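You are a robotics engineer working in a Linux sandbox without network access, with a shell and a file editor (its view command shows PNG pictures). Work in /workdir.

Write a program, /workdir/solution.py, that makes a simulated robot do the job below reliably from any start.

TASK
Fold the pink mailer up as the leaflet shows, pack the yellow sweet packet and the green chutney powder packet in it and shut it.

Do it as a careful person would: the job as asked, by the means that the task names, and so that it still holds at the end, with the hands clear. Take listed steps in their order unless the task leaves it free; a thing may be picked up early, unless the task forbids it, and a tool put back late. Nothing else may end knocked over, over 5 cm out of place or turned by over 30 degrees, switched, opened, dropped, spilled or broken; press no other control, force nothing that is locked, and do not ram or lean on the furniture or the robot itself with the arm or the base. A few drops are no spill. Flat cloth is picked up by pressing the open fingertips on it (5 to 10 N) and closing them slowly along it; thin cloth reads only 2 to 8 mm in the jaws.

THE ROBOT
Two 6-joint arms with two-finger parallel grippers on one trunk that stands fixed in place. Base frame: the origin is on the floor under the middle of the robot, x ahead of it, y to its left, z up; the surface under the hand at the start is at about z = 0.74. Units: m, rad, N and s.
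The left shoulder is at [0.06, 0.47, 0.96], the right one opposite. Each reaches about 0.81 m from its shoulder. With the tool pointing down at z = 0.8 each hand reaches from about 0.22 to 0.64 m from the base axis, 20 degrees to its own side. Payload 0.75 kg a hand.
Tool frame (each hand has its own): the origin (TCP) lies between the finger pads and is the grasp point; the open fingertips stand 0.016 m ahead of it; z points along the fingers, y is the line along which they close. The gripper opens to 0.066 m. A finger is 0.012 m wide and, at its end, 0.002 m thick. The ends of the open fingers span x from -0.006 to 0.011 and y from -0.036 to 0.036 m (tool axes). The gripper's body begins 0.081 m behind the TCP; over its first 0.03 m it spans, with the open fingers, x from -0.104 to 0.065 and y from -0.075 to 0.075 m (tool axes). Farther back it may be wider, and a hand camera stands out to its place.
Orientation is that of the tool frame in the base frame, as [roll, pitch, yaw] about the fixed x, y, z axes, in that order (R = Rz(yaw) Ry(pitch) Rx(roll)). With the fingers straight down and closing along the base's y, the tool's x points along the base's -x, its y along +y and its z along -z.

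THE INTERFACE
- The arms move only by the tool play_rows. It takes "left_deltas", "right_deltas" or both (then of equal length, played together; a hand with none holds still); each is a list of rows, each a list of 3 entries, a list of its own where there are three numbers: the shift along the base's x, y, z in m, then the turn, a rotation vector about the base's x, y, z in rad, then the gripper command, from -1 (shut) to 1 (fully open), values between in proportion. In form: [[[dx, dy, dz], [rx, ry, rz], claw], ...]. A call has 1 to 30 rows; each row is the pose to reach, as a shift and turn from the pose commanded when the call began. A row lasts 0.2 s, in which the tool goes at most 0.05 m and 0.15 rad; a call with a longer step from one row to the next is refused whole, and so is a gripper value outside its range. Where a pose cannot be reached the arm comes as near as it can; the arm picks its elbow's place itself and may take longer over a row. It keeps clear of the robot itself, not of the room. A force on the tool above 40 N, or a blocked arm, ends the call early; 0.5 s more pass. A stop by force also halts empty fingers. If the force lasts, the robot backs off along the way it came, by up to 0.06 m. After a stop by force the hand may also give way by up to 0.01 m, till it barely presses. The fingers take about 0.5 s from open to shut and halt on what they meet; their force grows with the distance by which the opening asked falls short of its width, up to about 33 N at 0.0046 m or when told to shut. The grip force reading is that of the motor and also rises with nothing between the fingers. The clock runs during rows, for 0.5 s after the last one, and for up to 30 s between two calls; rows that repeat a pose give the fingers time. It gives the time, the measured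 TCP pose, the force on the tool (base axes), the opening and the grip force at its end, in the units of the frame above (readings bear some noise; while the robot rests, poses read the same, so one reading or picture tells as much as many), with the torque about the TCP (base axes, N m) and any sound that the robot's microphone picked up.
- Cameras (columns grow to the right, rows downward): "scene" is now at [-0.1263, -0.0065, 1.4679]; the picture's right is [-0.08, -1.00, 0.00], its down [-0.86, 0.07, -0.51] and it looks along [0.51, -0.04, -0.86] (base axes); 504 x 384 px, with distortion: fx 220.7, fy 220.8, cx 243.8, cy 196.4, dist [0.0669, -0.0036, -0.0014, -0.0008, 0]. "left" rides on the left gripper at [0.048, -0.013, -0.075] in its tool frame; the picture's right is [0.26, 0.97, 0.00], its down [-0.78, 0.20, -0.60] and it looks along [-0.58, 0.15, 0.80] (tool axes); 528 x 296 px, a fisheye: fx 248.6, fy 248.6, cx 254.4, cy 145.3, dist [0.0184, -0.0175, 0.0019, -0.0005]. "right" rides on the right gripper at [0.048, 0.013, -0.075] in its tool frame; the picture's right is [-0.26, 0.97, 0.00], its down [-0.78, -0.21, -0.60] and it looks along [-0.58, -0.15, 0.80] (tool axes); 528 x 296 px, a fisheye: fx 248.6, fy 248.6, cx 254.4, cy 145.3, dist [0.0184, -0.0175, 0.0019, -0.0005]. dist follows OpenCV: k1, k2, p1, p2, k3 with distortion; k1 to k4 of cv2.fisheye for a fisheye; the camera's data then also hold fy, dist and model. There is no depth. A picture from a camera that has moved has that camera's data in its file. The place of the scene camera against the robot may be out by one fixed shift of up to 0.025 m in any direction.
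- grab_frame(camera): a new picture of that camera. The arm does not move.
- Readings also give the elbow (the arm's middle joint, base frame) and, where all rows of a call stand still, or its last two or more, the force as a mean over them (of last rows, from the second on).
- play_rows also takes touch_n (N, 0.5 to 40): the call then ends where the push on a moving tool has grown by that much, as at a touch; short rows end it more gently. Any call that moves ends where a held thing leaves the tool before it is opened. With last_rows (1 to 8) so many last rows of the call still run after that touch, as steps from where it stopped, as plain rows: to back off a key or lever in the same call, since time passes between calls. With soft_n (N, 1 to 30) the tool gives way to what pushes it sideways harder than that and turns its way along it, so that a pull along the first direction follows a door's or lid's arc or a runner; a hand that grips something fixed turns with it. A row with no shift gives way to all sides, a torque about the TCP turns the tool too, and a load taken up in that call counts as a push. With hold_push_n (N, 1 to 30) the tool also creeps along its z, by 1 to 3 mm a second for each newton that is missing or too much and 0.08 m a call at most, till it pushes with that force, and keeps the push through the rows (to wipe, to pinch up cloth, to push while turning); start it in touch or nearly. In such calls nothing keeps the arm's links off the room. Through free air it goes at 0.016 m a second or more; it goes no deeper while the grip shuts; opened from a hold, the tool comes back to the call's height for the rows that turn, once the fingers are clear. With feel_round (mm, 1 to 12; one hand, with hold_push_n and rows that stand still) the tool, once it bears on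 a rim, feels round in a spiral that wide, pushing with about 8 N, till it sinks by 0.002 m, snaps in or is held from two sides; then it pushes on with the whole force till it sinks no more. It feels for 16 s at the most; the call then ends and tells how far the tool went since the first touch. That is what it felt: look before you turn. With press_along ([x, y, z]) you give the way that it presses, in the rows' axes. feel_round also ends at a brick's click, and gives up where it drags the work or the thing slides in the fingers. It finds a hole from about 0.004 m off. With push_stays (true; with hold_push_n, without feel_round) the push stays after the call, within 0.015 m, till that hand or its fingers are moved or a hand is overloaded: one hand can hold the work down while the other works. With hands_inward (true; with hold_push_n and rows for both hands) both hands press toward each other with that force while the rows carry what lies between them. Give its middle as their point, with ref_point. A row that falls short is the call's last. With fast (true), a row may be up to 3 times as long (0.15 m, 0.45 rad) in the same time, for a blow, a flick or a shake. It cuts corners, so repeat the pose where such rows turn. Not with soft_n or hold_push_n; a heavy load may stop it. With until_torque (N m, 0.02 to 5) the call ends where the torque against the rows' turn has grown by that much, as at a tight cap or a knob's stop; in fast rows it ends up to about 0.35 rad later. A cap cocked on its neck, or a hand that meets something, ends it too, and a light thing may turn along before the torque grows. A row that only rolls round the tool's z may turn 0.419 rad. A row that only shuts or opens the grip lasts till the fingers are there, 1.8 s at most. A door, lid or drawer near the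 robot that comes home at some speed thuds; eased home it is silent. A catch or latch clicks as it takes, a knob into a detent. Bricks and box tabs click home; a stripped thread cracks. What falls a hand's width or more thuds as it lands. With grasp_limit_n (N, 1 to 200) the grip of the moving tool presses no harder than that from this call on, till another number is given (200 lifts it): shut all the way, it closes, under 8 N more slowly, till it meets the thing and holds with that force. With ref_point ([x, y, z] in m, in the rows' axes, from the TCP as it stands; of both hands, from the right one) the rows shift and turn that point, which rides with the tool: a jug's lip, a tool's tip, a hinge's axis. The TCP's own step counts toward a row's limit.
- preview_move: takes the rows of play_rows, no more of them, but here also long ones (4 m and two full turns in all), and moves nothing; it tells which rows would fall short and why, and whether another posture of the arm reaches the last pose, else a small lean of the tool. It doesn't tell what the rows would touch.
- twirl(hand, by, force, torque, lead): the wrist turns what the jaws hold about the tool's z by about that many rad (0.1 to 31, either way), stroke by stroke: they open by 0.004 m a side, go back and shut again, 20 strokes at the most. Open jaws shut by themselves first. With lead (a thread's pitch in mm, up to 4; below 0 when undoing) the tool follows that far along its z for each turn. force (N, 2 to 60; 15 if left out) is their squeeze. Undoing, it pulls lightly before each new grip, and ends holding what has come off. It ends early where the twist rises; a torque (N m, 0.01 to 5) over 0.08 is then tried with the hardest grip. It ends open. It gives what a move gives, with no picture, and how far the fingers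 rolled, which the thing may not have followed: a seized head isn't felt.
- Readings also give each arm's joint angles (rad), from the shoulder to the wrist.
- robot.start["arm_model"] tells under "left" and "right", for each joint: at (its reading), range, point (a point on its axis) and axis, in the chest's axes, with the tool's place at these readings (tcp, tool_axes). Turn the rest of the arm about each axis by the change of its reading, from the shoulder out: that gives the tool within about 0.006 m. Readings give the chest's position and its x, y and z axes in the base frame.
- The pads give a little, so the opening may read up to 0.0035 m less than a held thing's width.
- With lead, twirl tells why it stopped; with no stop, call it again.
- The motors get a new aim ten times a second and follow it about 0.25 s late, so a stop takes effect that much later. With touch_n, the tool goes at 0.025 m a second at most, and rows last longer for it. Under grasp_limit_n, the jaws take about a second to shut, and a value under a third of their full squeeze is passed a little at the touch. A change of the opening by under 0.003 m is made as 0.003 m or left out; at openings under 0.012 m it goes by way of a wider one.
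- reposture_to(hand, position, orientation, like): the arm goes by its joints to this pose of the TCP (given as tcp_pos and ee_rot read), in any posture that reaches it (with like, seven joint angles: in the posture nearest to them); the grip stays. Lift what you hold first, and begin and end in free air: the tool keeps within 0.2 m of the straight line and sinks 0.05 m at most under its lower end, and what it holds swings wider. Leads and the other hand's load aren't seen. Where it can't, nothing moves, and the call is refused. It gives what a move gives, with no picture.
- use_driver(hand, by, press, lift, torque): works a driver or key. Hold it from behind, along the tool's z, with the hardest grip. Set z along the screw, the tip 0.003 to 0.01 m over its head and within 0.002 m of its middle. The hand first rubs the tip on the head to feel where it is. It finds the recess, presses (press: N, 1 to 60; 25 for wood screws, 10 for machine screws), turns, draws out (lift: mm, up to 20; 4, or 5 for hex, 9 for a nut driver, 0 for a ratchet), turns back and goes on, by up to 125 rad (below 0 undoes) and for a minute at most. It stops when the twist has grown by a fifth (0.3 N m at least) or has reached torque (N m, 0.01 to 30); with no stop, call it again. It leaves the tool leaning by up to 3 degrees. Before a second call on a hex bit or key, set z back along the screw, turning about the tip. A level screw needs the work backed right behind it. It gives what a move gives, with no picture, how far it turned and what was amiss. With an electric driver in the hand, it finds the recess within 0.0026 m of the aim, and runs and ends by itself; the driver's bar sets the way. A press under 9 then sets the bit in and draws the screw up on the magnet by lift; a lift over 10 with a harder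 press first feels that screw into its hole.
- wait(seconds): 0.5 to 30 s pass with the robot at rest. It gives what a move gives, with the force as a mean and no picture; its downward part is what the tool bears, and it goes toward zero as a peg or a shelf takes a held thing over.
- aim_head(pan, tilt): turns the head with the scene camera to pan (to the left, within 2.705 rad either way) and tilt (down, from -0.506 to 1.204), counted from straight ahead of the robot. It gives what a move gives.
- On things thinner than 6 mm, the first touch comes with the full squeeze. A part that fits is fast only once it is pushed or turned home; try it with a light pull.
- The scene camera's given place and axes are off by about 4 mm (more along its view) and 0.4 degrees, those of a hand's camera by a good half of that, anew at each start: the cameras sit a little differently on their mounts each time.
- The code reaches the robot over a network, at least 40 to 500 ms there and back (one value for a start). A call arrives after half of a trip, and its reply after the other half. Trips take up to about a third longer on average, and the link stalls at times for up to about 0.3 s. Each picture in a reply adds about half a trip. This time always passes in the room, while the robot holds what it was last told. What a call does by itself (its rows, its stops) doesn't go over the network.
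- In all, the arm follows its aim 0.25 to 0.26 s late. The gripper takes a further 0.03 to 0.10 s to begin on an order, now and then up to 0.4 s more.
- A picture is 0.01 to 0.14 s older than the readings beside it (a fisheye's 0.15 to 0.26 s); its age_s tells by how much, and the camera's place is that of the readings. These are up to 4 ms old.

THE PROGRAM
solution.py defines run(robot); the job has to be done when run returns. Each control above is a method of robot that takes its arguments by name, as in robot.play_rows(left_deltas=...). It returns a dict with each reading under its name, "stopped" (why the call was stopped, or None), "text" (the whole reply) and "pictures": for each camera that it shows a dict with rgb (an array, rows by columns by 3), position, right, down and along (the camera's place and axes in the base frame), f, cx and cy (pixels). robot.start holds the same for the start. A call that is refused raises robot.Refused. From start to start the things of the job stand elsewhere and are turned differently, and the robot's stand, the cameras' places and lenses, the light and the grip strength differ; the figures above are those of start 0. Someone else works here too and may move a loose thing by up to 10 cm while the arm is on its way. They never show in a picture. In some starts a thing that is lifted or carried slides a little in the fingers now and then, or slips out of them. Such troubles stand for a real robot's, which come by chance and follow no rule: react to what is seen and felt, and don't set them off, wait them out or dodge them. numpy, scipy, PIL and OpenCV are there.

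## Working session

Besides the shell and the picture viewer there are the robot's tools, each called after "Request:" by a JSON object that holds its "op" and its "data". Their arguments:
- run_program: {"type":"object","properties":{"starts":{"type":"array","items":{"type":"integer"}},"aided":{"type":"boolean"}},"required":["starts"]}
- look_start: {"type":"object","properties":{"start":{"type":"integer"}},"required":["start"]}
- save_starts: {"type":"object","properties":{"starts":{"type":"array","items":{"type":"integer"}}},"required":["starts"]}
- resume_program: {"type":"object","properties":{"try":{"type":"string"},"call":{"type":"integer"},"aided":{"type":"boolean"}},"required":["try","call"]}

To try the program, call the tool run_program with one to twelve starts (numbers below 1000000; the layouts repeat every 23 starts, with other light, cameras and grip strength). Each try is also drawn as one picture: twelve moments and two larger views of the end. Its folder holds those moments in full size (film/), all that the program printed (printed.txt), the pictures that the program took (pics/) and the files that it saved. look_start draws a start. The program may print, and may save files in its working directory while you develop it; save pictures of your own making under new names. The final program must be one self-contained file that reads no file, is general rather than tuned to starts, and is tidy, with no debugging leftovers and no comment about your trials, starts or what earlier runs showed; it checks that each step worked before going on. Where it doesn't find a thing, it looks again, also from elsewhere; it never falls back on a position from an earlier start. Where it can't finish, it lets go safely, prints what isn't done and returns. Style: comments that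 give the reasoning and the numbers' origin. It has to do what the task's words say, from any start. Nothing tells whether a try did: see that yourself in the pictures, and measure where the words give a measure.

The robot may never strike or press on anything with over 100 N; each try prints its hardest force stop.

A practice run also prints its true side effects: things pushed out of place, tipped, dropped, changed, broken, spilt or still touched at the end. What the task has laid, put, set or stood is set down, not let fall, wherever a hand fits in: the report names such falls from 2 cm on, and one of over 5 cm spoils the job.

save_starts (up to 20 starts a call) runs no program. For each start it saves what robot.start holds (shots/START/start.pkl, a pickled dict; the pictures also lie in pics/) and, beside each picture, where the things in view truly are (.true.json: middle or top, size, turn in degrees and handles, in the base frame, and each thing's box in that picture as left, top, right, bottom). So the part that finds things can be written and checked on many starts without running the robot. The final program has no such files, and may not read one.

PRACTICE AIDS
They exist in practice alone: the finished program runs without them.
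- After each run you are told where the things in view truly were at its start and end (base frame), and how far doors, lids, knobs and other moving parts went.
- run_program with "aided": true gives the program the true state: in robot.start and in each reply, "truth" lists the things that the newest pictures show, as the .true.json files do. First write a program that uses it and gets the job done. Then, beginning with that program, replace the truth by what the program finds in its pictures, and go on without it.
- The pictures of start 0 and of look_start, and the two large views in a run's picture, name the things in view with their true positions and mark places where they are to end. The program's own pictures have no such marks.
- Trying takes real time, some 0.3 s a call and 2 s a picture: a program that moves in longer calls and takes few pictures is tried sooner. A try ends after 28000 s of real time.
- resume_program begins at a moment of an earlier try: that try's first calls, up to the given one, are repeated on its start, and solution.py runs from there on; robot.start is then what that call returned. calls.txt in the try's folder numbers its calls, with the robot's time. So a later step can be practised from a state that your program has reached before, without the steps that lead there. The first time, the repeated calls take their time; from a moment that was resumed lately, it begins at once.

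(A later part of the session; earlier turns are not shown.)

```bash
cd /workdir && cat src/i_body.py
```

```text
# ------------------------------------------------------------------------------------ the box's body

# A crease that is held at an angle for 10 s springs back to 0.6 of it. From there it can be opened by
# about 16 degrees and stays where it is left. So a wall that is to stand upright is bent to 153 degrees.
OVERBEND = 153
SETTING_TIME = 11


def fork(s, angle, radius, v, pitch=0, dip=0, gap=OPEN, push=0, follow=180):
    """A goal for open jaws that come from the side, the lower fingertip behind the back wall or the lid.

    `radius` counts from the back wall's crease. The tool turns with the wall up to the angle `follow`;
    it points toward the crease by `pitch` and toward the card's outside by `dip`.
    """
    wall = panel("back wall", angle)
    R = panel("back wall", min(angle, follow)).R @ turn(U, s * dip) @ swung(s, pitch, 90, 0)
    return tip(wall([WALL_U + radius, s * v, 0 if angle else 3.5]), R, gap, s, push * wall.R[:, 2])


def lift_lid(job, s):
    """Get a finger under the lid by way of its wing, and bend the back wall so far that both stay in the air."""
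    if job.angle("wing", s) + job.angle("back wall") < 7:
        holder = lean(-s, 25, -10, 170)
        job.fly({-s: [tip([170, -s * 45, 70], holder)], s: [tip([180, s * 140, 70], lean(s, 15), OPEN, s)]})
        job.hold(-s, 170, -s * 45, holder)
        job.scoop(s, 180, WING_V, 53.3, top=34, push=4.5)
    holder = lean(-s, 15, 4, 150)
    job.move({s: [tip([178, s * 145, 25], lean(s, 35), OPEN, s), tip([178, s * 145, 8], lean(s, 61), OPEN, s)],
              -s: [job.here(-s, 25 * UP), tip([-15, -s * 20, 30], holder)]}, rest=0)
    job.hold(-s, -15, -s * 20, holder)
    job.move({s: [fork(s, *at) for at in ((0, 121, 140, 0, 29), (0, 121, 112, 0, 29), (8, 121, 105, 0, 24),
                                          (16, 119, 92, 0, 17), (24, 114, 75, 5, 12))]}, step=8)
    raising = [fork(s, *at, 10) for at in ((36, 104, 62, 12), (55, 92, 62, 18), (72, 88, 66, 22), (85, 88, 66, 22))]
    job.move({s: raising}, step=12)
    job.wait(7)
    job.move({s: [*raising[-2::-1], fork(s, 36, 125, 165, 18, 10)]}, step=20)
    job.move({-s: job.lift_off(-s, 50)}, rest=0)
    job.inspect({"back wall": 43, "lid": 0, "flap": 0, sided(s, "wing"): 12, sided(-s, "wing"): 0,
                 "left back ear": 0, "right back ear": 0})
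    require(job.angle("back wall") > 30, "the lid has not stayed up")


def start_front_wall(job, s):
    """Get a finger under the front wall by way of its ear, and bend it enough to leave a gap below its edge."""
    def under(angle, v, dip, force=ZERO):
        point = [-WALL_U, s * v, CARD / 2] + polar(-U, 44, max(angle, 2.5))  # on the table, the tip would jam
        return tip(point, turn(V, 0.85 * angle) @ lean(s, 90 - dip), OPEN, s, force)

    holder = lean(-s, 37, 3, -150)
    job.fly({-s: [tip([-42, -s * 12, 60], holder)], s: [tip([-82, s * 143, 70], lean(s, 15), OPEN, s)]})
    job.hold(-s, -42, -s * 12, holder)
    if job.angle("front ear", s) + job.angle("front wall") < 7:
        job.scoop(s, -82, EAR_V, 50.3, top=34, push=4.2)
    job.move({s: [tip([-100, s * 148, 25], lean(s, 35), OPEN, s), tip([-100, s * 148, 8], lean(s, 61), OPEN, s),
                  under(0, 144, 29)]}, rest=0)
    job.move({s: [under(0, 95, 29)]}, step=8)
    job.move({s: [under(8, 92, 27, 3 * UP), under(20, 91, 23, 3.5 * UP + U), under(32, 91, 20, 3.2 * UP + 1.8 * U)]},
             step=6)
    job.wait(4)
    job.move({s: [under(20, 91, 23), under(10, 94, 27), under(6, 150, 28)]}, step=15, rest=0)
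    job.move({s: [tip([-96, s * 160, 70], lean(s, 30), OPEN, s)], -s: [job.here(-s, 25 * UP)]}, rest=0)
    job.angles.update({"front wall": 15, sided(s, "front ear"): 12, sided(-s, "front ear"): 0})


def fold_front_wall(job, s):
    """Hook a finger under the front wall's edge, raise it and overbend it."""
    def behind(angle, push=0, shift=ZERO):
        """Up to 75 degrees the edge rides on the finger's face; beyond, the fingertip pushes on the wall."""
        tilt, gap = np.interp(angle, (37, 80), (0, 22)), np.interp(angle, (33, 110), (50, 22))
        radius, depth = np.interp(angle, (14, 75, 90), (63, 60, 52)), np.interp(angle, (75, 90), (12, 0))
        point = panel("front wall", angle)([-WALL_U - radius, s * 38, 0]) - depth * UP
        return tip(point + shift, lean(s, tilt, -8, -90), gap, s, polar(-U, push, 90 + max(angle, 50)))

    keep_in_reach(job)
    if job.angle("front wall") < 10:
        start_front_wall(job, s)
    start, holder = min(job.angle("front wall"), 75), lean(-s, 37, 3, -150)
    job.fly({-s: [tip([25, -s * 18, 28], holder)]})
    job.hold(-s, 25, -s * 18, holder, push=13)  # the bent ear will jack the blank up against this hand
    job.fly({s: [behind(start, 0, [-9, 0, 46])]})
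    job.move({s: [behind(start, 0, [-7, 0, -1])]}, rest=0)
    job.move({s: [behind(start, 1), behind(start + 15, 2.8)]}, step=5)
    job.move({s: [behind(angle, max(3, angle / 31)) for angle in np.arange(start + 30, 126, 15)],
              -s: [job.here(-s, force=-13 * UP - 1.5 * U)]}, step=8)
    job.move({s: [behind(angle, angle / 31) for angle in (130, 140, OVERBEND)]}, step=5)
    job.settle(s)
    job.wait(SETTING_TIME)
    job.move({s: [behind(135, 2), behind(110), behind(90), behind(90, 0, -12 * U), behind(90, 0, [-12, 0, 42])]},
             step=12, rest=0)
    job.move({-s: job.lift_off(-s, 75)}, rest=0)
    job.inspect({"front wall": 90, "left front ear": -30, "right front ear": -30})
    require(job.angle("front wall") > 72, "the front wall has not stayed up")


def on_back_wall(s, angle, radius=54, v=72, push=0, off=0):
    """The tool swings as the wall goes over, to keep the gripper's body off the lid."""
    R = swung(s, *[np.interp(angle, (70, OVERBEND), ends) for ends in ((27, 22), (62, 38), (75, 65))])
    return touch(panel("back wall", angle), WALL_U + radius, s * v, R, push, off)


def on_front_wall(s, angle, radius=55, v=70, push=0, off=0):
    return touch(panel("front wall", angle), -WALL_U - radius, s * v, lean(s, 35, 0, 60), push, off)


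def fold_back_wall(job, s):
    """Raise the back wall with open jaws till a fingertip fits behind it, then overbend it with that."""
    def forking(angle, push=0):
        stages = (88, 76, 60, 56), (66, 68, 70, 72), (18, 20, 24, 25), (10, 8, 4, 0)
        return fork(s, angle, *[np.interp(angle, (28, 45, 65, 90), values) for values in stages], 54, push, 95)

    keep_in_reach(job)
    start = np.clip(job.angle("back wall") - 12, 28, 62)
    holder = lean(-s, 50, 0, 70)  # on the far side flap: the lid sweeps over all of the bottom
    job.fly({-s: [tip([0, -s * 160, 90], holder), tip([0, -s * 142, 40], holder)],
             s: [tip([-30, s * 190, 110], lean(s, 30), OPEN), fork(s, start, 110, 175, 18, 10, 54)]})
    job.hold(-s, 0, -s * 142, holder, push=17)
    job.move({s: [forking(max(angle, start)) for angle in (28, 45, 65, 90)]}, step=12)
    job.move({s: [forking(angle, 2.5) for angle in (105, 120, 130)]}, step=8)
    job.wait(3)
    job.move({s: [*map(forking, (110, 90, 75, 62)), fork(s, 62, 90, 165, 25, 0, 54)]}, step=15, rest=0)
    job.move({s: [on_back_wall(s, 66, 70, 150, off=10), on_back_wall(s, 66, off=6)]}, rest=0)
    job.move({s: [on_back_wall(s, angle, push=(angle - 60) / 20) for angle in (75, 90, 105, 120, 130, 140)]}, step=8)
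    job.move({s: [on_back_wall(s, OVERBEND, push=5)]}, step=5)
    job.settle(s)
    job.wait(SETTING_TIME)
    job.move({s: [*[on_back_wall(s, angle, push=max(0, angle - 110) / 15) for angle in (135, 120, 105, 90, 80)],
                  on_back_wall(s, 80, 70, 160, off=8)]}, step=15, rest=0)
    job.move({s: [job.here(s, 60 * UP + 30 * s * V)], -s: job.lift_off(-s, 50)}, rest=0)
    job.inspect({"back wall": 91, "left back ear": -25, "right back ear": -25})
    require(job.angle("back wall") > 72, "the back wall has not stayed up")


def ear_tool(s, end, angle):
    """The tool swings a little as it goes, to keep its body off the platform and off the lid."""
    if end == "back":
        return swung(s, np.interp(angle, (-30, 150), (5, -25)), 54, 8)
    return swung(s, np.interp(angle, (-30, 60), (8, -7)), 57, 81)


def fold_ear(job, s, end):
    """Get the shut fingertips behind an ear, which the wall's folding has bent back, sweep it in and overbend it."""
    name, wall, outward = sided(s, f"{end} ear"), job.angle(f"{end} wall"), U if end == "back" else -U

    def on_ear(angle, push=0, off=0):
        face = panel(name, wall if angle < 100 else min(wall, 86), angle)
        radius = np.interp(angle, (0, 60), (33, 38))
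        return touch(face, (WALL_U + 22) * outward[0], s * (EAR_V + radius), ear_tool(s, end, angle), push, off)

    start = min(job.angle(name), 20)
    edge = panel(name, wall, start)((WALL_U + 25) * outward + s * 138 * V)
    R = ear_tool(s, end, start)
    behind = edge + 21 * outward  # any nearer, the fingers' taper would jam on the ear's edge
    job.move({s: [tip(behind + s * 30 * V + 15 * UP, R), tip(behind + s * 15 * V, R)]}, rest=0)
    job.move({s: [tip(behind - s * 14 * V, R)]}, step=10)
    job.move({s: [on_ear(angle, 1.4) for angle in np.linspace(start, 90, 7)]}, step=7)
    # In front, the fingers' taper bends the ear farther than their tips go.
    job.move({s: [on_ear(angle, 1.8) for angle in (105, 120, 135, 156 if end == "back" else 148)]}, step=8)
    job.wait(SETTING_TIME)
    job.move({s: [*[on_ear(angle) for angle in (120, 100, 80, 70)], on_ear(70, off=40)]}, step=15, rest=0)
    job.move({s: [tip([0, s * 170, 60], ear_tool(s, "back", 0))]}, rest=0)
    job.angles[name] = 88


def fold_ears(job, s):
    """Fold in both ears of one side, and after the last ones set the front wall upright."""
    keep_in_reach(job)
    holder = lean(-s, 18, -4, 160)
    job.fly({-s: [tip([-50, -s * 170, 100], lean(-s, 25, -8, 150)), tip([-20, -s * 25, 95], holder)],
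             s: [tip([-40, s * 170, 100], lean(s, 25, 0, 90)), tip([-90, s * 175, 90], ear_tool(s, "front", 0))]})
    job.hold(-s, -14, -s * 20, holder)
    if job.angle("front ear", s) <= 60:
        fold_ear(job, s, "front")
    if job.angle("back ear", s) <= 60 and job.angle("back wall") > 83:
        # The ear of an upright wall would catch on the side flap with its lower edge: lean the wall back.
        R = swung(s, -18, 54, 8)
        job.move({s: [tip([25, s * 125, 50], R), tip([38, s * 76, 40], R)]}, rest=0)
        job.move({s: [tip([59, s * 76, 40], R, force=1.5 * U)]}, step=6)
        job.move({s: [tip([35, s * 76, 42], R), tip([20, s * 130, 55], R), tip([0, s * 170, 60], ear_tool(s, "back", 0))]},
                 rest=0)
        job.angles["back wall"] = 79
    if job.angle("back ear", s) <= 60:
        fold_ear(job, s, "back")
    job.angles.update({"front wall": 78, "back wall": 78})
    last = job.angle("front ear", -s) > 60
    if last:
        job.move({s: [on_front_wall(s, 72, v=150, off=10), on_front_wall(s, 72, off=4)]}, rest=0)
        job.move({s: [on_front_wall(s, 82, push=0.5), on_front_wall(s, 90.5, push=1.2)]}, step=5, rest=2)
        job.move({s: [on_front_wall(s, 80, off=3), on_front_wall(s, 80, v=150, off=10)]}, rest=0)
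        job.angles["front wall"] = 90
    job.move({-s: [*job.lift_off(-s, 75), tip([-35, -s * 60, 110], holder)]}, rest=0)
    job.inspect({})
    require(min(job.angle("front ear", s), job.angle("back ear", s)) > 60, "an ear has not stayed in")
    require(not last or job.angle("front wall") > 83, "the front wall still leans")


def raise_side(job, s):
    """Scoop a side's inner wall, get a finger under it and stand the outer wall up."""
    def under(angle, kink, radius=32, push=0):
        face = panel(sided(s, "inner wall"), angle, kink / 2, kink / 2)
        return tip(face([0, s * (INNER_V + radius), 0]), lean(s, 61), OPEN, s, push * face.R[:, 2])

    holder = lean(-s, 12, 0, 160)
    way_in = [tip([-40, -s * 140, 150], lean(-s, 20, 0, 140)), tip([-20, -s * 22, 135], holder)]
    job.fly({-s: way_in,
             s: [tip([-20, s * 190, 150], lean(s, 20, 0, 60), OPEN, s), tip([0, s * 226, 60], lean(s, 15), OPEN, s)]})
    job.hold(-s, -5, -s * 22, holder)
    job.scoop(s, 0, 157, EDGE_V - 157, top=60, push=3.5)
    job.move({s: [tip([0, s * v, w], lean(s, tilt), OPEN, s) for v, w, tilt in ((232, 35, 35), (230, 12, 61), (222, 5, 61))]},
             rest=0)
    job.move({s: [under(0, 10)]}, step=8)
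    job.move({s: [under(angle, 15 + angle / 8, push=0.7 + angle / 180) for angle in (8, 20, 32, 45, 60, 75, 85, 95)]},
             step=12)
    job.wait(10)
    job.move({s: [under(80, 20), under(60, 15), under(42, 12), under(36, 12, 90)]}, step=20, rest=0)
    job.move({-s: [job.here(-s), *way_in[::-1]]}, rest=0)
    job.inspect({sided(s, "outer wall"): 52, sided(s, "wall top"): 10, sided(s, "inner wall"): 10})
    require(job.angle("outer wall", s) > 35, "the side has not stayed up")


def side_tool(s, tilt):
    return turn(U, -s * tilt) @ lean(s, 0, np.interp(tilt, (12, 33), (-25, 0)))  # upright, it would meet the lid


def rolling(s, outer, top, inner, radius, tilt, push=0, off=0):
    """A goal for the inner fingertip on the inner wall; once that points down, the outer one backs the outer wall."""
    face = panel(sided(s, "inner wall"), outer, top, inner)
    point = face([0, s * (INNER_V + radius), -off])
    gap = 48 if outer + top + inner < 190 else min(OPEN, (93 - s * point[1]) / cos(tilt))
    return tip(point, side_tool(s, tilt), gap, -s, push * face.R[:, 2])


def astride(s, w, gap, press=0, rows=1, v=EAR_V):
    """A goal for the jaws astride a finished side wall."""
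    return tip([4, s * v, w], side_tool(s, 3), gap, force=-press * UP, rows=rows)


def before_rolling(s):
    return rolling(s, 48, 5, 10, 100, 45, off=45)


def roll(job, sides, *stages, step=6):
    job.move({s: [rolling(s, *stage) for stage in stages] for s in sides}, step=step)


def side_angles(sides, *angles):
    return {sided(s, name): angle for s in sides for name, angle in zip(("outer wall", "wall top", "inner wall"), angles)}


def crease_sides(job):
    """Bend both inner walls over at once, so that the pushes cancel.

    Straight, they would catch on the wings of an upright lid, so this is done while the back wall still leans.
    """
    job.fly({s: [before_rolling(s)] for s in SIDES})
    roll(job, SIDES, (45, 5, 10, 18, 50, 0, 12), step=25)
    # The crease at the wall's top has to give most, or the tabs will miss their slots: push close to it.
    roll(job, SIDES, (52, 8, 15, 19, 50), (70, 10, 15, 17, 50, 0.5), (85, 12, 15, 14, 50, 1), (91, 18, 15, 12, 50, 2))
    roll(job, SIDES, (91, 35, 15, 12, 48, 4), (91, 55, 18, 12, 46, 4.2), (91, 72, 25, 12, 44, 4.2))
    job.wait(8)
    roll(job, SIDES, (90, 50, 28, 9, 46), (70, 38, 26, 9, 50), (45, 38, 26, 9, 50, 0, 8), step=12)
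    job.move({s: [before_rolling(s)] for s in SIDES}, rest=0)
    job.inspect(side_angles(SIDES, 52, 40, 28))
    for s in SIDES:
        require(job.angle("wall top", s) + job.angle("inner wall", s) > 30, "an inner wall has not stayed bent")


def right_back_wall(job, s):
    """Set the back wall upright: while it leans, its ears stand so high that the sides cannot close over them."""
    holder = lean(-s, 5, -10, 165)
    way_in = [tip([-40, -s * 140, 150], lean(-s, 20, 0, 140)), tip([-3, -s * 8, 135], holder)]
    way_round = [tip([0, s * 200, 70], lean(s, 48, 0, 70)), on_back_wall(s, 72, v=175, off=8)]
    job.fly({-s: way_in, s: way_round})
    job.hold(-s, -3, -s * 8, holder)
    job.move({s: [on_back_wall(s, 72, off=4)]})
    job.move({s: [on_back_wall(s, 82, push=0.5), on_back_wall(s, 88, push=0.8)]}, step=5, rest=2)
    job.settle(s)
    job.move({s: [on_back_wall(s, 76, off=3), *way_round[::-1]]}, rest=0)
    job.move({-s: [job.here(-s), *way_in[::-1]]}, rest=0)
    job.inspect({"back wall": 88})
    require(job.angle("back wall") > 83, "the back wall still leans")


def latch(job, s):
    """A light pinch that slides down the double wall draws its two tabs into their slots; tells if both clicked."""
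    before = job.clicks
    for _ in range(3):
        job.move({s: [astride(s, 14, 0)]}, rest=3, grasp_limit_n=7)
        job.move({s: [astride(s, 8, 0, 8, rows=4), astride(s, 8, 0, 8, rows=3), astride(s, 6, 0, 13, rows=4)]}, rest=3)
        job.move({s: [astride(s, 7, 18, rows=4)]}, rest=2)
        if job.clicks - before >= 2:
            return True
        job.move({s: [astride(s, 14, 18, rows=2)]})
    return False


def roll_down(job, sides):
    """Roll inner walls down over the ears and get their tabs into the slots."""
    job.fly({s: [before_rolling(s) if s in sides else astride(s, 95, 26)] for s in SIDES})
    for s in set(SIDES) - set(sides):
        job.move({s: [astride(s, 14, 26), astride(s, 14, 0)]}, step=12, rest=3)  # this hand only holds the box
    roll(job, sides, (36, 40, 22, 10, 50, 0, 4), step=25)
    roll(job, sides, (52, 42, 22, 8, 50), (70, 47, 24, 8, 50, 1.5), (85, 51, 26, 7, 48, 3), (91, 58, 28, 7, 46, 4.5))
    roll(job, sides, (91, 75, 30, 9, 44, 4.5), (91, 95, 30, 13, 42, 4))
    job.wait(4)
    roll(job, sides, (91, 93, 32, 28, 34, 3), (90, 92, 42, 40, 22, 2.5), (90, 90, 55, 50, 12, 2), (90, 88, 68, 53, 6, 2))
    job.wait(6)
    job.move({s: [astride(s, 14, 0, rows=4)] for s in sides}, rest=4)
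    for s in sides:
        job.angles.update(side_angles([s], *((90, 80, 100) if latch(job, s) else (52, 57, 50))))
    # Drawn straight up, the fingers would take a wall along that has not caught: they leave the way it opens.
    way_out = (66, 14, 5, 32), (58, 36, 22, 45), (62, 52, 36, 52), (77, 74, 46, 52)
    job.move({s: [tip([-5, s * v, w], side_tool(s, tilt), gap, -s, rows=3) for v, w, tilt, gap in way_out] for s in SIDES},
             step=12, rest=0)
    job.move({s: [before_rolling(s)] for s in SIDES}, rest=0, grasp_limit_n=200)
    job.inspect({})


def press_home(job, s):
    """A push on the wall's top takes the tabs all the way down; the fingertips lie across it, so as not to slip off."""
    def on_top(w, press=0):
        return tip([0, s * 86, w], lean(s, 0, -22, 90), force=-press * UP)

    job.fly({s: [on_top(100)]})
    job.move({s: [on_top(72)]}, step=12)
    job.move({s: [on_top(66), on_top(66, 17)]}, step=5, rest=5)
    job.move({s: job.lift_off(s, 35)}, rest=0)
    job.fly({s: [lookout(s)]})


def roll_sides(job):
    """Close both double walls."""
    def loose():
        return [s for s in SIDES if job.angle("outer wall", s) < 80]

    if loose():
        if job.angle("back wall") < 85:
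            right_back_wall(job, 1 if job.place[1] > 0 else -1)
        roll_down(job, loose())
    require(not loose(), "the tabs have missed their slots")
    for s in SIDES:
        press_home(job, s)
    job.inspect(side_angles(SIDES, 90, 90, 90))
    require(not loose(), "a side has sprung open")
    job.boxed = True
```

```bash
cd /workdir && sed -n 230,290p runs/071_start44/log.txt | cut -c1-420
```

```text
293 raise_side:18 L(1,192,137) e(1,0,-0) F4 g64 R(-4,-24,2) e(0,-2,0) F21 g0 liw=9 lwt=8
294 raise_side:19 R(-38,-140,153) e(2,0,3) F4 g0 low=50 M=(393,-5,2)
295 inspect:3 L(-10,215,149) e(0,0,-1) F2 g64 R(-9,-216,153) e(1,-1,3) F2 g66 
299 LOOK (393.8,-3.5,2.0) err(0.4,1.5,0.2) bw75 l-0 f1 lw9 rw0 lbe90 rbe93/90 fw92 rfe94 lfe96/90 row50 rwt14 riw3/7 low51 lwt11/8 liw4/9 mis 46/18724 127/19476 380/5633 1.6s 
== 11 crease the sides @299 t=636
300 crease_sides:5 L(1,239,105) e(1,-1,0) F1 g49 R(1,-241,105) e(1,0,0) F1 g48 
301 crease_sides:6 L(-2,176,40) e(-2,1,-1) F3 g49 R(0,-175,40) e(0,0,-2) F3 g48 
302 crease_sides:8 L(-2,97,63) e(-2,0,-0) F7 g49 R(-2,-98,62) e(-2,0,-1) F5 g47 row=90 rbe=92 rwt=22 liw=15 lwt=18 low=90 riw=11 M=(394,-6,2)
303 crease_sides:9 L(-1,88,52) e(-1,-1,2) F13 g48 R(-1,-89,50) e(-1,-1,1) F12 g48 rbe=99 rwt=68 liw=24 lwt=68 riw=23 lbe=99
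304 wait 8 rbe=100 rwt=70 liw=22 lwt=70 riw=22 lbe=100
305 crease_sides:11 L(1,157,48) e(1,-1,2) F4 g47 R(1,-157,45) e(1,0,-0) F2 g48 row=51 rbe=90 rwt=40 liw=10 lwt=40 low=51 riw=10 lbe=91 M=(395,-6,2)
306 crease_sides:12 L(1,241,104) e(1,0,-1) F4 g47 R(2,-240,104) e(2,0,-1) F4 g48 
307 inspect:3 L(-10,216,149) e(0,1,-1) F1 g66 R(-10,-215,149) e(0,0,-1) F2 g65 
311 LOOK (395.6,-4.6,2.1) err(0.1,1.4,0.4) bw77 l-0 f1 lw9 rw0 lbe93 rbe93/90 fw91 rfe94 lfe96/90 row52 rwt44/40 riw8 low52 lwt45/40 liw6/10 mis 9/19049 9/20138 380/5002 1.7s 
== 12 roll the sides in @311 t=666
312 right_back_wall:5 L(-5,7,134) e(-2,-1,-1) F5 g0 R(83,-176,49) e(-2,-1,0) F5 g0 bw=77
313 hold:2 L(-3,6,15) e(0,-2,1) F2 g0 
314 hold:3 L(-4,6,3) e(-1,-2,1) F23 g0 
315 LOOK (394.2,-4.6,2.0) err(-1.3,1.4,0.3) bw76 l1 f2 lw11 rw0 lbe93 rbe94/90 fw91 rfe94 lfe96/90 row53 rwt52/40 riw-3/10 low54 lwt51/40 liw-4/10 mis 317/3388 0.2s 
316 right_back_wall:7 L(-2,6,3) e(-1,-2,1) F23 g0 R(80,-70,50) e(-1,2,0) F7 g0 
317 right_back_wall:8 L(-2,6,3) e(-1,-2,1) F21 g0 R(61,-71,55) e(-1,1,-0) F8 g0 bw=89 rw=2
318 settle:14 L(-2,6,3) e(-1,-2,1) F21 g0 R(61,-71,55) e(-1,1,-0) F2 g0 
319 settle:14 L(-2,6,3) e(-1,-2,1) F22 g0 R(61,-71,55) e(-1,1,-0) F1 g0 
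320 settle:14 L(-2,6,3) e(-1,-2,1) F22 g0 R(61,-71,55) e(-1,1,-0) F3 g0 
321 settle:14 L(-2,6,3) e(-1,-2,1) F22 g0 R(61,-71,55) e(-1,1,-0) F2 g0 
322 right_back_wall:10 L(-2,6,3) e(-1,-2,1) F23 g0 R(1,-201,69) e(1,-1,-1) F4 g0 bw=88 rw=1
323 right_back_wall:11 L(-38,138,151) e(2,-2,1) F3 g0 lw=8 M=(393,-4,2)
324 inspect:3 L(-8,214,151) e(2,-1,1) F4 g66 R(-9,-216,150) e(1,-1,-0) F2 g66 
328 LOOK (394.5,-3.1,2.1) err(1.0,0.9,0.3) bw87 l2 f0 lw9 rw2 lbe104/91 rbe98/90 fw91 rfe94 lfe96/90 row52 rwt50/40 riw-2/10 low51 lwt51/40 liw-3/10 mis 6/17401 11/18049 421/4526 1.5s 
329 roll_down:2 L(0,240,105) e(0,0,0) F1 g49 R(0,-240,104) e(0,0,-0) F2 g49 
330 roll_down:5 L(-2,163,35) e(-2,0,-2) F4 g49 R(-2,-164,35) e(-2,-1,-2) F3 g49 
331 roll_down:6 L(1,98,51) e(1,4,-1) F15 g50 R(1,-97,50) e(1,-3,-2) F11 g49 row=90 rwt=67 liw=11 lwt=67 low=90 riw=13 lw=9 M=(395,-5,2)
332 roll_down:7 L(11,87,58) e(11,5,11) F24 g28 R(13,-91,55) e(13,-9,8) F21 g31 row=89 rwt=77 liw=16 lwt=74 riw=15 M=(406,-7,2)
333 wait 4 rwt=76 riw=16
  >> stopped in row 13 (left hand): the force on the tool passed its limit at 56 N (the readings are from after the stop); the commanded pose is now the measured one
334 roll_down:9 L(22,76,63) e(22,-1,48) F2 g43 R(23,-84,60) e(23,-7,45) F3 g40 rwt=73 liw=19 lwt=70 riw=18 M=(409,-8,3)
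PRINT Trying to roll the sides in: stopped in row 13 (left hand): the force on the tool passed its limit at 56 N (the readings are from after the stop); the commanded pose is now the measured one.
335 relax:5 L(22,76,63) e(0,0,0) F1 g43 R(23,-85,60) e(0,0,0) F3 g42 rwt=72 liw=18 riw=17
336 withdraw:7 L(1,108,124) e(-2,4,-6) F3 g51 liw=10 lwt=42 low=51
337 withdraw:9 L(-10,217,144) e(0,2,-6) F4 g66 
338 withdraw:7 R(5,-112,126) e(-1,-1,-4) F2 g51 row=51 rwt=44 riw=10 M=(404,3,1)
339 withdraw:9 R(-10,-217,146) e(0,-2,-4) F3 g66 
340 step_aside:3 L(-80,409,245) e(0,3,-5) F2 g66 R(-109,-392,245) e(0,1,-5) F3 g66 
342 inspect:3 L(-13,219,142) e(-3,4,-8) F3 g66 R(-12,-216,145) e(-2,-1,-5) F3 g66 
348 LOOK (405.0,4.3,1.0) err(0.5,1.3,0.4) bw87 l1 f1 lw10 rw2 lbe107/91 rbe102/90 fw91 rfe94 lfe96/90 row51 rwt52/44 riw-4/10 low52 lwt51/42 liw-2/10 mis 15/18894 16/17909 400/4520 1.5s 
349 roll_down:2 L(1,241,104) e(1,0,-1) F2 g48 R(0,-241,104) e(0,0,-1) F1 g49 
350 roll_down:5 L(0,163,36) e(0,0,-1) F3 g48 R(-2,-162,36) e(-2,1,-1) F3 g49 
351 roll_down:6 L(0,97,52) e(0,3,-1) F13 g49 R(-1,-95,50) e(-1,-1,-2) F9 g50 row=90 rwt=67 liw=13 lwt=68 low=90 riw=13 M=(405,3,1)
352 roll_down:7 L(8,87,58) e(8,5,10) F24 g29 R(8,-89,55) e(8,-7,8) F19 g30 row=88 rwt=79 liw=18 lwt=74 riw=14 M=(412,2,1)
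353 wait 4 row=89 rwt=77 riw=15
  >> stopped in row 13 (left hand): the force on the tool passed its limit at 49 N (the readings are from after the stop); the commanded pose is now the measured one
354 roll_down:9 L(21,80,62) e(21,3,47) F1 g40 R(20,-82,60) e(20,-4,45) F2 g41 rwt=73 liw=21 lwt=70 riw=18 M=(418,1,1)
PRINT Trying to roll the sides in: stopped in row 13 (left hand): the force on the tool passed its limit at 49 N (the readings are from after the stop); the commanded pose is now the measured one.
355 relax:5 L(21,80,62) e(0,0,-0) F2 g40 R(20,-82,60) e(0,0,-0) F2 g41 lwt=71
356 withdraw:7 L(0,108,126) e(-3,0,-4) F3 g49 rwt=74 liw=10 lwt=42 M=(417,1,1)
357 withdraw:9 L(-12,215,146) e(-2,0,-4) F4 g64 
358 withdraw:7 R(-1,-111,127) e(-4,-2,-3) F2 g49 row=51 rwt=45 low=51 riw=10 M=(412,13,-1)
359 withdraw:9 R(-14,-216,145) e(-4,-1,-5) F4 g65 
360 step_aside:3 L(-100,398,245) e(-2,1,-5) F3 g64 R(-115,-405,247) e(-3,-3,-3) F3 g65 
362 inspect:3 L(-13,216,144) e(-3,1,-6) F4 g64 R(-14,-216,146) e(-4,-1,-4) F3 g65 
368 LOOK (412.6,14.6,-1.0) err(0.2,1.6,0.1) bw88 l0 f1 lw9 rw2 lbe110/91 rbe98/90 fw91 rfe94 lfe96/90 row49 rwt52/45 riw-5/10 low50 lwt49/42 liw4/10 mis 9/19426 71/17248 405/4551 1.3s 
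```

```bash
cd /workdir && cat src/a_geo.py src/b_arm.py
```

```text
"""Fold a flat roll-end mailer with two hands, pack two packets in it and shut it.

Lengths are in mm, forces in N, joint angles in rad and all other angles in degrees.
The world frame is the robot's base frame, raised to the table top. The mailer's frame has its
origin under the middle of the bottom panel: u toward the lid, v to the left, w up.
A side `s` is +1 for left and -1 for right, for the hands and for the card alike.
"""
import re
from collections import namedtuple
from functools import cached_property
from itertools import product

import cv2
import numpy as np
from scipy.ndimage import map_coordinates
from scipy.optimize import least_squares
from scipy.spatial import Delaunay, cKDTree
from scipy.spatial.transform import Rotation

SIDES = (1, -1)
HAND = {1: "left", -1: "right"}
U, V, UP = np.eye(3)
ZERO = np.zeros(3)
TABLE_HEIGHT = 740


class Setback(Exception):
    """A step went wrong, but may be tried again."""


def require(condition, trouble):
    if not condition:
        raise Setback(trouble)


# ------------------------------------------------------------------------------------ geometry

class Pose:
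    """A rigid transform. Calling it maps points; `@` chains two."""

    def __init__(self, R=np.eye(3), p=ZERO):
        self.R, self.p = R, np.asarray(p, float)

    def __call__(self, points):
        return np.asarray(points, float) @ self.R.T + self.p

    def __matmul__(self, other):
        return Pose(self.R @ other.R, self(other.p))

    def inverse(self):
        return Pose(self.R.T, -self.p @ self.R)


def cos(degrees):
    return np.cos(np.radians(degrees))


def sin(degrees):
    return np.sin(np.radians(degrees))


def angle_of(x, y):
    return np.degrees(np.arctan2(y, x))


def norm(vector):
    return np.linalg.norm(vector, axis=-1)


def from_rotvec(vector):
    return cv2.Rodrigues(np.array(vector, float))[0]


def to_rotvec(R):
    return Rotation.from_matrix(R).as_rotvec()


def turn(axis, degrees):
    return from_rotvec(np.radians(degrees) * axis)


def nudge(six):
    """The pose for three shifts and a rotation vector."""
    return Pose(from_rotvec(six[3:]), six[:3])


def between(start, end, share):
    """The pose that lies a share of the straight way from one to another."""
    return Pose(from_rotvec(share * to_rotvec(end.R @ start.R.T)) @ start.R, start.p + share * (end.p - start.p))


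def on_table(place):
    """The frame of a thing that lies on the table at (x, y, yaw)."""
    return Pose(turn(UP, place[2]), [place[0], place[1], 0])


def from_base(position):
    return 1000 * np.array(position) - TABLE_HEIGHT * UP


def grid(xs, ys, z):
    return np.stack(np.meshgrid(xs, ys, float(z), indexing="ij"), axis=-1)[:, :, 0]


def rectangle(u0, u1, v0, v1):
    return [(u0, v0), (u1, v0), (u1, v1), (u0, v1)]


def rim(corners, step):
    """Points at most `step` apart round a polygon, in the plane w = 0."""
    corners = np.column_stack([corners, np.zeros(len(corners))])
    sides = zip(corners, np.roll(corners, -1, axis=0))
    return np.vstack([np.linspace(a, b, int(norm(b - a) / step) + 1, endpoint=False) for a, b in sides])


# ------------------------------------------------------------------------------------ the arms

# Links, from the robot's arm model: upper arm (along, across), forearm, wrist to TCP.
UPPER, UPPER_OFFSET, FOREARM, WRIST = 300, 59.5, 300, 199.7
SHOULDER_LIMIT = 1.215  # rad; it, not the length of the arm, limits the reach on the table
FINGERTIP = 16  # ahead of the TCP
OPEN = 66

# The joints are soft and sticky. These figures were fitted to ordered and read joint angles;
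# with them a free hand comes to rest within about 1 mm of its aim.
STIFFNESS = 1000 * np.array([43, 265, 227, 78, 37, 10.4])  # N mm per rad
STICTION = np.array([4.9, 1.9, 6.5, 2, 1.8, 4.1]) / 1e3  # rad that a joint stays behind
SHOULDER_STICTION = 22.5e-6  # more of it, per mm of lever of the hand's weight
SAG = np.array([0, 53.6, 34, 95, 41, 0]) / 1e6  # rad per mm of lever of the hand's weight
SHOULDER_SAG = 0.0054  # rad, under the arm's own weight

Goal = namedtuple("Goal", "pose gap force rows")


def shoulder(s):
    return from_base([0.06, 0.47 * s, 0.96])


def forward(s, q):
    """The TCP's pose for six joint angles, with each joint's axis and a point on it."""
    waist = from_rotvec(-s * q[0] * UP)
    elbow = shoulder(s) + waist @ from_rotvec(q[1] * V) @ [UPPER_OFFSET, 0, UPPER]
    forearm = waist @ from_rotvec((q[1] + q[2]) * V) @ from_rotvec(-s * q[3] * UP)
    wrist = elbow + FOREARM * forearm[:, 2]
    R = forearm @ from_rotvec(q[4] * V) @ from_rotvec(-s * q[5] * UP)
    axes = [-s * UP, waist[:, 1], waist[:, 1], -s * forearm[:, 2], forearm[:, 1], -s * R[:, 2]]
    pivots = [shoulder(s), shoulder(s), elbow, wrist, wrist, wrist]
    return Pose(R, wrist + WRIST * R[:, 2]), np.array(axes), np.array(pivots)


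def inverse(s, pose):
    """The joint angles for a pose of the TCP, elbow up and wrist bent the usual way."""
    wrist = pose([0, 0, -WRIST]) - shoulder(s)
    upper, kink = np.hypot(UPPER, UPPER_OFFSET), np.arctan2(UPPER_OFFSET, UPPER)
    bend = np.arccos(np.clip((wrist @ wrist - upper**2 - FOREARM**2) / (2 * upper * FOREARM), -1, 1))
    heading = np.arctan2(wrist[1], wrist[0])
    pitch = (np.arctan2(norm(wrist[:2]), wrist[2])
             - np.arctan2(FOREARM * np.sin(bend), upper + FOREARM * np.cos(bend)))
    R = (from_rotvec(heading * UP) @ from_rotvec((pitch + bend) * V)).T @ pose.R
    return np.array([-s * heading, pitch - kink, bend + kink, -s * np.arctan2(R[1, 2], R[0, 2]),
                     np.arccos(np.clip(R[2, 2], -1, 1)), -s * np.arctan2(R[2, 1], -R[2, 0])])


def order(s, aim, force=ZERO, heading=np.zeros(6), trim=0):
    """The pose to send so that the joints rest at `aim` while the fingertips exert a force."""
    tool, axes, pivots = forward(s, aim)
    weight_lever = np.cross(axes, tool([0, 0, -80]) - pivots)[:, 2]
    torque = np.cross(axes, tool([0, 0, FINGERTIP]) - pivots) @ force
    q = aim + SAG * weight_lever + STICTION * heading + torque / STIFFNESS + trim
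    q[1] += SHOULDER_SAG + SHOULDER_STICTION * abs(weight_lever[1]) * heading[1]
    q[1] = min(q[1], SHOULDER_LIMIT)
    return forward(s, q)[0]


def lean(s, tilt, back=0, roll=0):
    """A tool that points down, its wrist leaning to its own side by `tilt` and toward the lid by `back`.

    `roll` turns the gripper's bulky side: 0 toward the lid, 90 to the other hand, 180 to the robot.
    """
    return turn(V, back) @ turn(U, -s * tilt) @ turn(UP, -s * roll) @ np.diag([-1.0, 1, -1])


def swung(s, swing, tilt, roll):
    """A tool tilted to its own side and then swung round the upright, wrist toward the lid."""
    return turn(UP, -s * swing) @ lean(s, tilt, 0, roll)


def tip(point, R, gap=0, finger=0, force=ZERO, rows=1):
    """A goal that puts a fingertip (+1 or -1 along the tool's y, 0 for midway) at a point.

    `force` is what the tip is expected to exert there; `rows` the least number of rows to get there.
    """
    return Goal(Pose(R, point - R @ [0, finger * gap / 2, FINGERTIP]), gap, np.asarray(force, float), rows)


class Arm:
    """One arm: its calibration and the state of its soft joints."""

    # Spread of the unknowns: six joint zeros, then shift and turn of the arm's foot and of its camera.
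    SPREAD = np.r_[[0.06] * 6, 12, 12, 4, 0.015, 0.015, 1e-4, [2.5] * 3, [0.004] * 3]

    def __init__(self, s):
        self.s = s
        self.errors = np.zeros(len(self.SPREAD))
        self.read = self.aim = None  # the joints as read and as wanted
        self.width = self.gap = OPEN  # the opening as read and as wanted
        self.ordered, self.ordered_gap = None, OPEN  # what the robot was told last
        self.force = ZERO
        self.heading = np.zeros(6)  # which way each joint moved last
        self.trim = np.zeros(6)

    def foot(self, errors):
        return Pose(p=shoulder(self.s)) @ nudge(errors[6:12]) @ Pose(p=-shoulder(self.s))

    def pose(self, q, errors=None):
        """Where the TCP truly is when the joints read q."""
        errors = self.errors if errors is None else errors
        return self.foot(errors) @ forward(self.s, q + errors[:6])[0]

    def camera(self, q, reported, errors):
        """Where the hand's camera truly is when it is reported at a pose."""
        return self.pose(q, errors) @ nudge(errors[12:]) @ forward(self.s, q)[0].inverse() @ reported

    def joints(self, pose):
        return inverse(self.s, self.foot(self.errors).inverse() @ pose) - self.errors[:6]

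    def room(self, pose):
        """How far (rad) a pose is from the nearest joint limit, the stretched elbow or the straight wrist."""
        q = self.joints(pose)
        return min(1.2 - q[1], q[2] - 0.6, 2.95 - abs(q[3]), q[4] - 0.25, 2.15 - q[4], 3.0 - abs(q[5]))

    def reaches(self, pose):
        q = self.joints(pose)
        return q[1] < SHOULDER_LIMIT + 0.02 and norm(self.pose(q).p - pose.p) < 5

    def order(self):
        return order(self.s, self.aim, self.force, self.heading, self.trim)

    def row(self, pose, gap):
        """An order in the form of `play_rows`."""
        return [((pose.p - self.ordered.p) / 1000).tolist(), to_rotvec(pose.R @ self.ordered.R.T).tolist(),
                float(np.clip(2 * gap / OPEN - 1, -1, 1))]


class Hands:
    """Moves both hands through goals that are given in `frame`."""

    def __init__(self, robot):
        self.robot = robot
        self.arms = {s: Arm(s) for s in SIDES}
        self.frame = Pose()
        self.clicks = 0
        self.adrift = False
        self.note(robot.start)
        self.take_bearings(SIDES)
        self.anchor()
        self.relax()

    def note(self, reply):
        """Take over the readings of a reply."""
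        self.clicks += sum(line.count("click") for line in reply["text"].splitlines() if line.startswith("heard"))
        for s, arm in self.arms.items():
            # Joint angles come rounded to 1 mrad, the TCP to 0.1 mm: the latter sharpens the former.
            q = np.delete(reply[HAND[s] + "_joint angles"], 2)
            tool, axes, pivots = forward(s, q)
            system = np.vstack([np.cross(axes, tool.p - pivots).T / 0.1, np.eye(6) / 0.0005])
            miss = np.r_[(from_base(reply[HAND[s] + "_tcp_pos"]) - tool.p) / 0.1, np.zeros(6)]
            arm.read = q + np.linalg.lstsq(system, miss, rcond=None)[0]
            arm.width = 1000 * reply[HAND[s] + "_grip_width"]
        return reply

    def take_bearings(self, sides):
        """Rows count from the last order, which a stop replaces by one that holds the arm where it is.

        That order can be worked out to 2 mm, which will do till the hands are in free air again.
        """
        for s in sides:
            self.arms[s].ordered = order(s, self.arms[s].read)
        self.adrift = True

    def anchor(self):
        """Make the rows' origin exact by giving both hands their last orders as absolute poses."""
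        self.adrift = True
        for s, arm in self.arms.items():
            reply = self.note(self.robot.reposture_to(
                hand=HAND[s], position=((arm.ordered.p + TABLE_HEIGHT * UP) / 1000).tolist(),
                orientation=Rotation.from_matrix(arm.ordered.R).as_euler("xyz").tolist()))
            if reply["stopped"]:
                self.take_bearings([s])
                raise Setback(reply["stopped"])
        self.adrift = False

    def relax(self):
        """Drop the aims of an unfinished move: both hands stop pushing and rest where they are."""
        for arm in self.arms.values():
            arm.aim, arm.gap = arm.read, arm.ordered_gap
            arm.force, arm.heading, arm.trim = ZERO, np.zeros(6), np.zeros(6)
        self.play({s: [(between(arm.ordered, arm.order(), k / 3), arm.gap) for k in (1, 2, 3)]
                   for s, arm in self.arms.items()})

    def fingertip(self, s, finger=0):
        arm = self.arms[s]
        return (self.frame.inverse() @ arm.pose(arm.read))([0, finger * arm.width / 2, FINGERTIP])

    def here(self, s, shift=ZERO, force=ZERO, gap=None):
        """A goal at, or shifted from, the hand's present aim."""
        arm = self.arms[s]
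        pose = Pose(p=shift) @ self.frame.inverse() @ arm.pose(arm.aim)
        return Goal(pose, arm.gap if gap is None else gap, force, 1)

    def move(self, paths, step=25, rest=1, by_joints=False, **options):
        """Play lists of goals, one list a hand, in step with each other; `step` is the way per row."""
        rows = {s: [] for s in paths}
        for k in range(max(map(len, paths.values()))):
            goals = {s: path[min(k, len(path) - 1)] for s, path in paths.items()}
            ways = {s: self.way(self.arms[s], self.frame @ goal.pose, by_joints) for s, goal in goals.items()}
            count = max(self.rows_needed(self.arms[s], ways[s], goals[s], step) for s in goals)
            for s, goal in goals.items():
                arm = self.arms[s]
                for done in range(count):
                    q, share = ways[s]((done + 1) / count), 1 / (count - done)
                    arm.heading = np.clip(arm.heading + np.clip((q - arm.aim) / 0.001, -1, 1), -1, 1)
                    if arm.force.any() and not goal.force.any():
                        arm.trim = arm.trim * (1 - share)  # a trim found under load ends with the load
                    arm.aim = q
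                    arm.force = arm.force + share * (self.frame.R @ goal.force - arm.force)
                    arm.gap += share * (goal.gap - arm.gap)
                    rows[s].append((arm.order(), arm.gap))
        self.play({s: own + own[-1:] * rest for s, own in rows.items()}, **options)

    def fly(self, paths):
        """Move fast through free air, by joints, so that the wrist never has to flip."""
        self.move(paths, step=40, rest=0, by_joints=True)

    @staticmethod
    def way(arm, end, by_joints):
        """Joint angles as a function of the share of the way that is done."""
        require(arm.reaches(end), "a pose is out of reach")
        q, start = arm.aim, arm.pose(arm.aim)
        if by_joints:
            return lambda share: q + share * (arm.joints(end) - q)
        return lambda share: arm.joints(between(start, end, share))

    def rows_needed(self, arm, way, goal, step):
        """Enough rows to keep under the robot's 0.15 rad a row, and to change the force by 4 N at most."""
        joints = [way(share) for share in np.linspace(0, 1, 5)]
        poses = [arm.pose(q) for q in joints]
        needs = [goal.rows, norm(self.frame.R @ goal.force - arm.force) / 4,
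                 4 * abs(np.diff(joints, axis=0)).max() / 0.15]
        for a, b in zip(poses, poses[1:]):
            needs += [4 * norm(b.p - a.p) / step, 4 * norm(to_rotvec(b.R @ a.R.T)) / (0.125 if step > 25 else 0.1)]
        return int(np.ceil(max(needs) - 1e-3))

    def play(self, rows, **options):
        """Send rows of (pose, gap), 30 a call."""
        while any(rows.values()):
            deltas = {HAND[s] + "_deltas": [self.arms[s].row(*row) for row in own[:30]] for s, own in rows.items()}
            reply = self.note(self.robot.play_rows(**deltas, **options))
            stop = re.search(r"stopped in row (\d+)", reply["text"])
            short = re.search(r"out of reach.*?row (\d+).*?short by ([\d.]+) m", reply["text"])
            done = int((stop or short)[1]) if stop or short else 30
            for s, own in rows.items():
                reached = own[:done - 1 if short else done]
                if reached:
                    self.arms[s].ordered, self.arms[s].ordered_gap = reached[-1]
            if reply["stopped"]:
                self.take_bearings(rows)
                # Card that slides between the fingers also counts as having left them; the steps check their grips.
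                require("left the tool" in reply["stopped"], reply["stopped"])
            elif short:
                self.anchor()
                require(float(short[2]) < 0.015, "a pose is out of reach")  # a near miss only costs some force
            rows = {s: own[done:] for s, own in rows.items()}

    def settle(self, *sides):
        """Trim the orders till the hands are within 1 mm of their aims."""
        for _ in range(4):
            rows = {}
            for s in sides:
                arm = self.arms[s]
                if norm(arm.pose(arm.read).p - arm.pose(arm.aim).p) > 1:
                    miss = np.where(abs(arm.aim - arm.read) > 0.001, arm.aim - arm.read, 0)
                    # A joint that has to turn back is also helped by the change of its heading.
                    arm.trim = np.clip(arm.trim + np.where(miss * arm.heading > 0, miss, miss / 2), -0.02, 0.02)
                    arm.heading = np.where(miss != 0, np.sign(miss), arm.heading / 2)
                    rows[s] = [(arm.order(), arm.gap)] * 2
            if not rows:
                return
            self.play(rows)

    def wait(self, seconds):
        self.note(self.robot.wait(seconds=seconds))
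```

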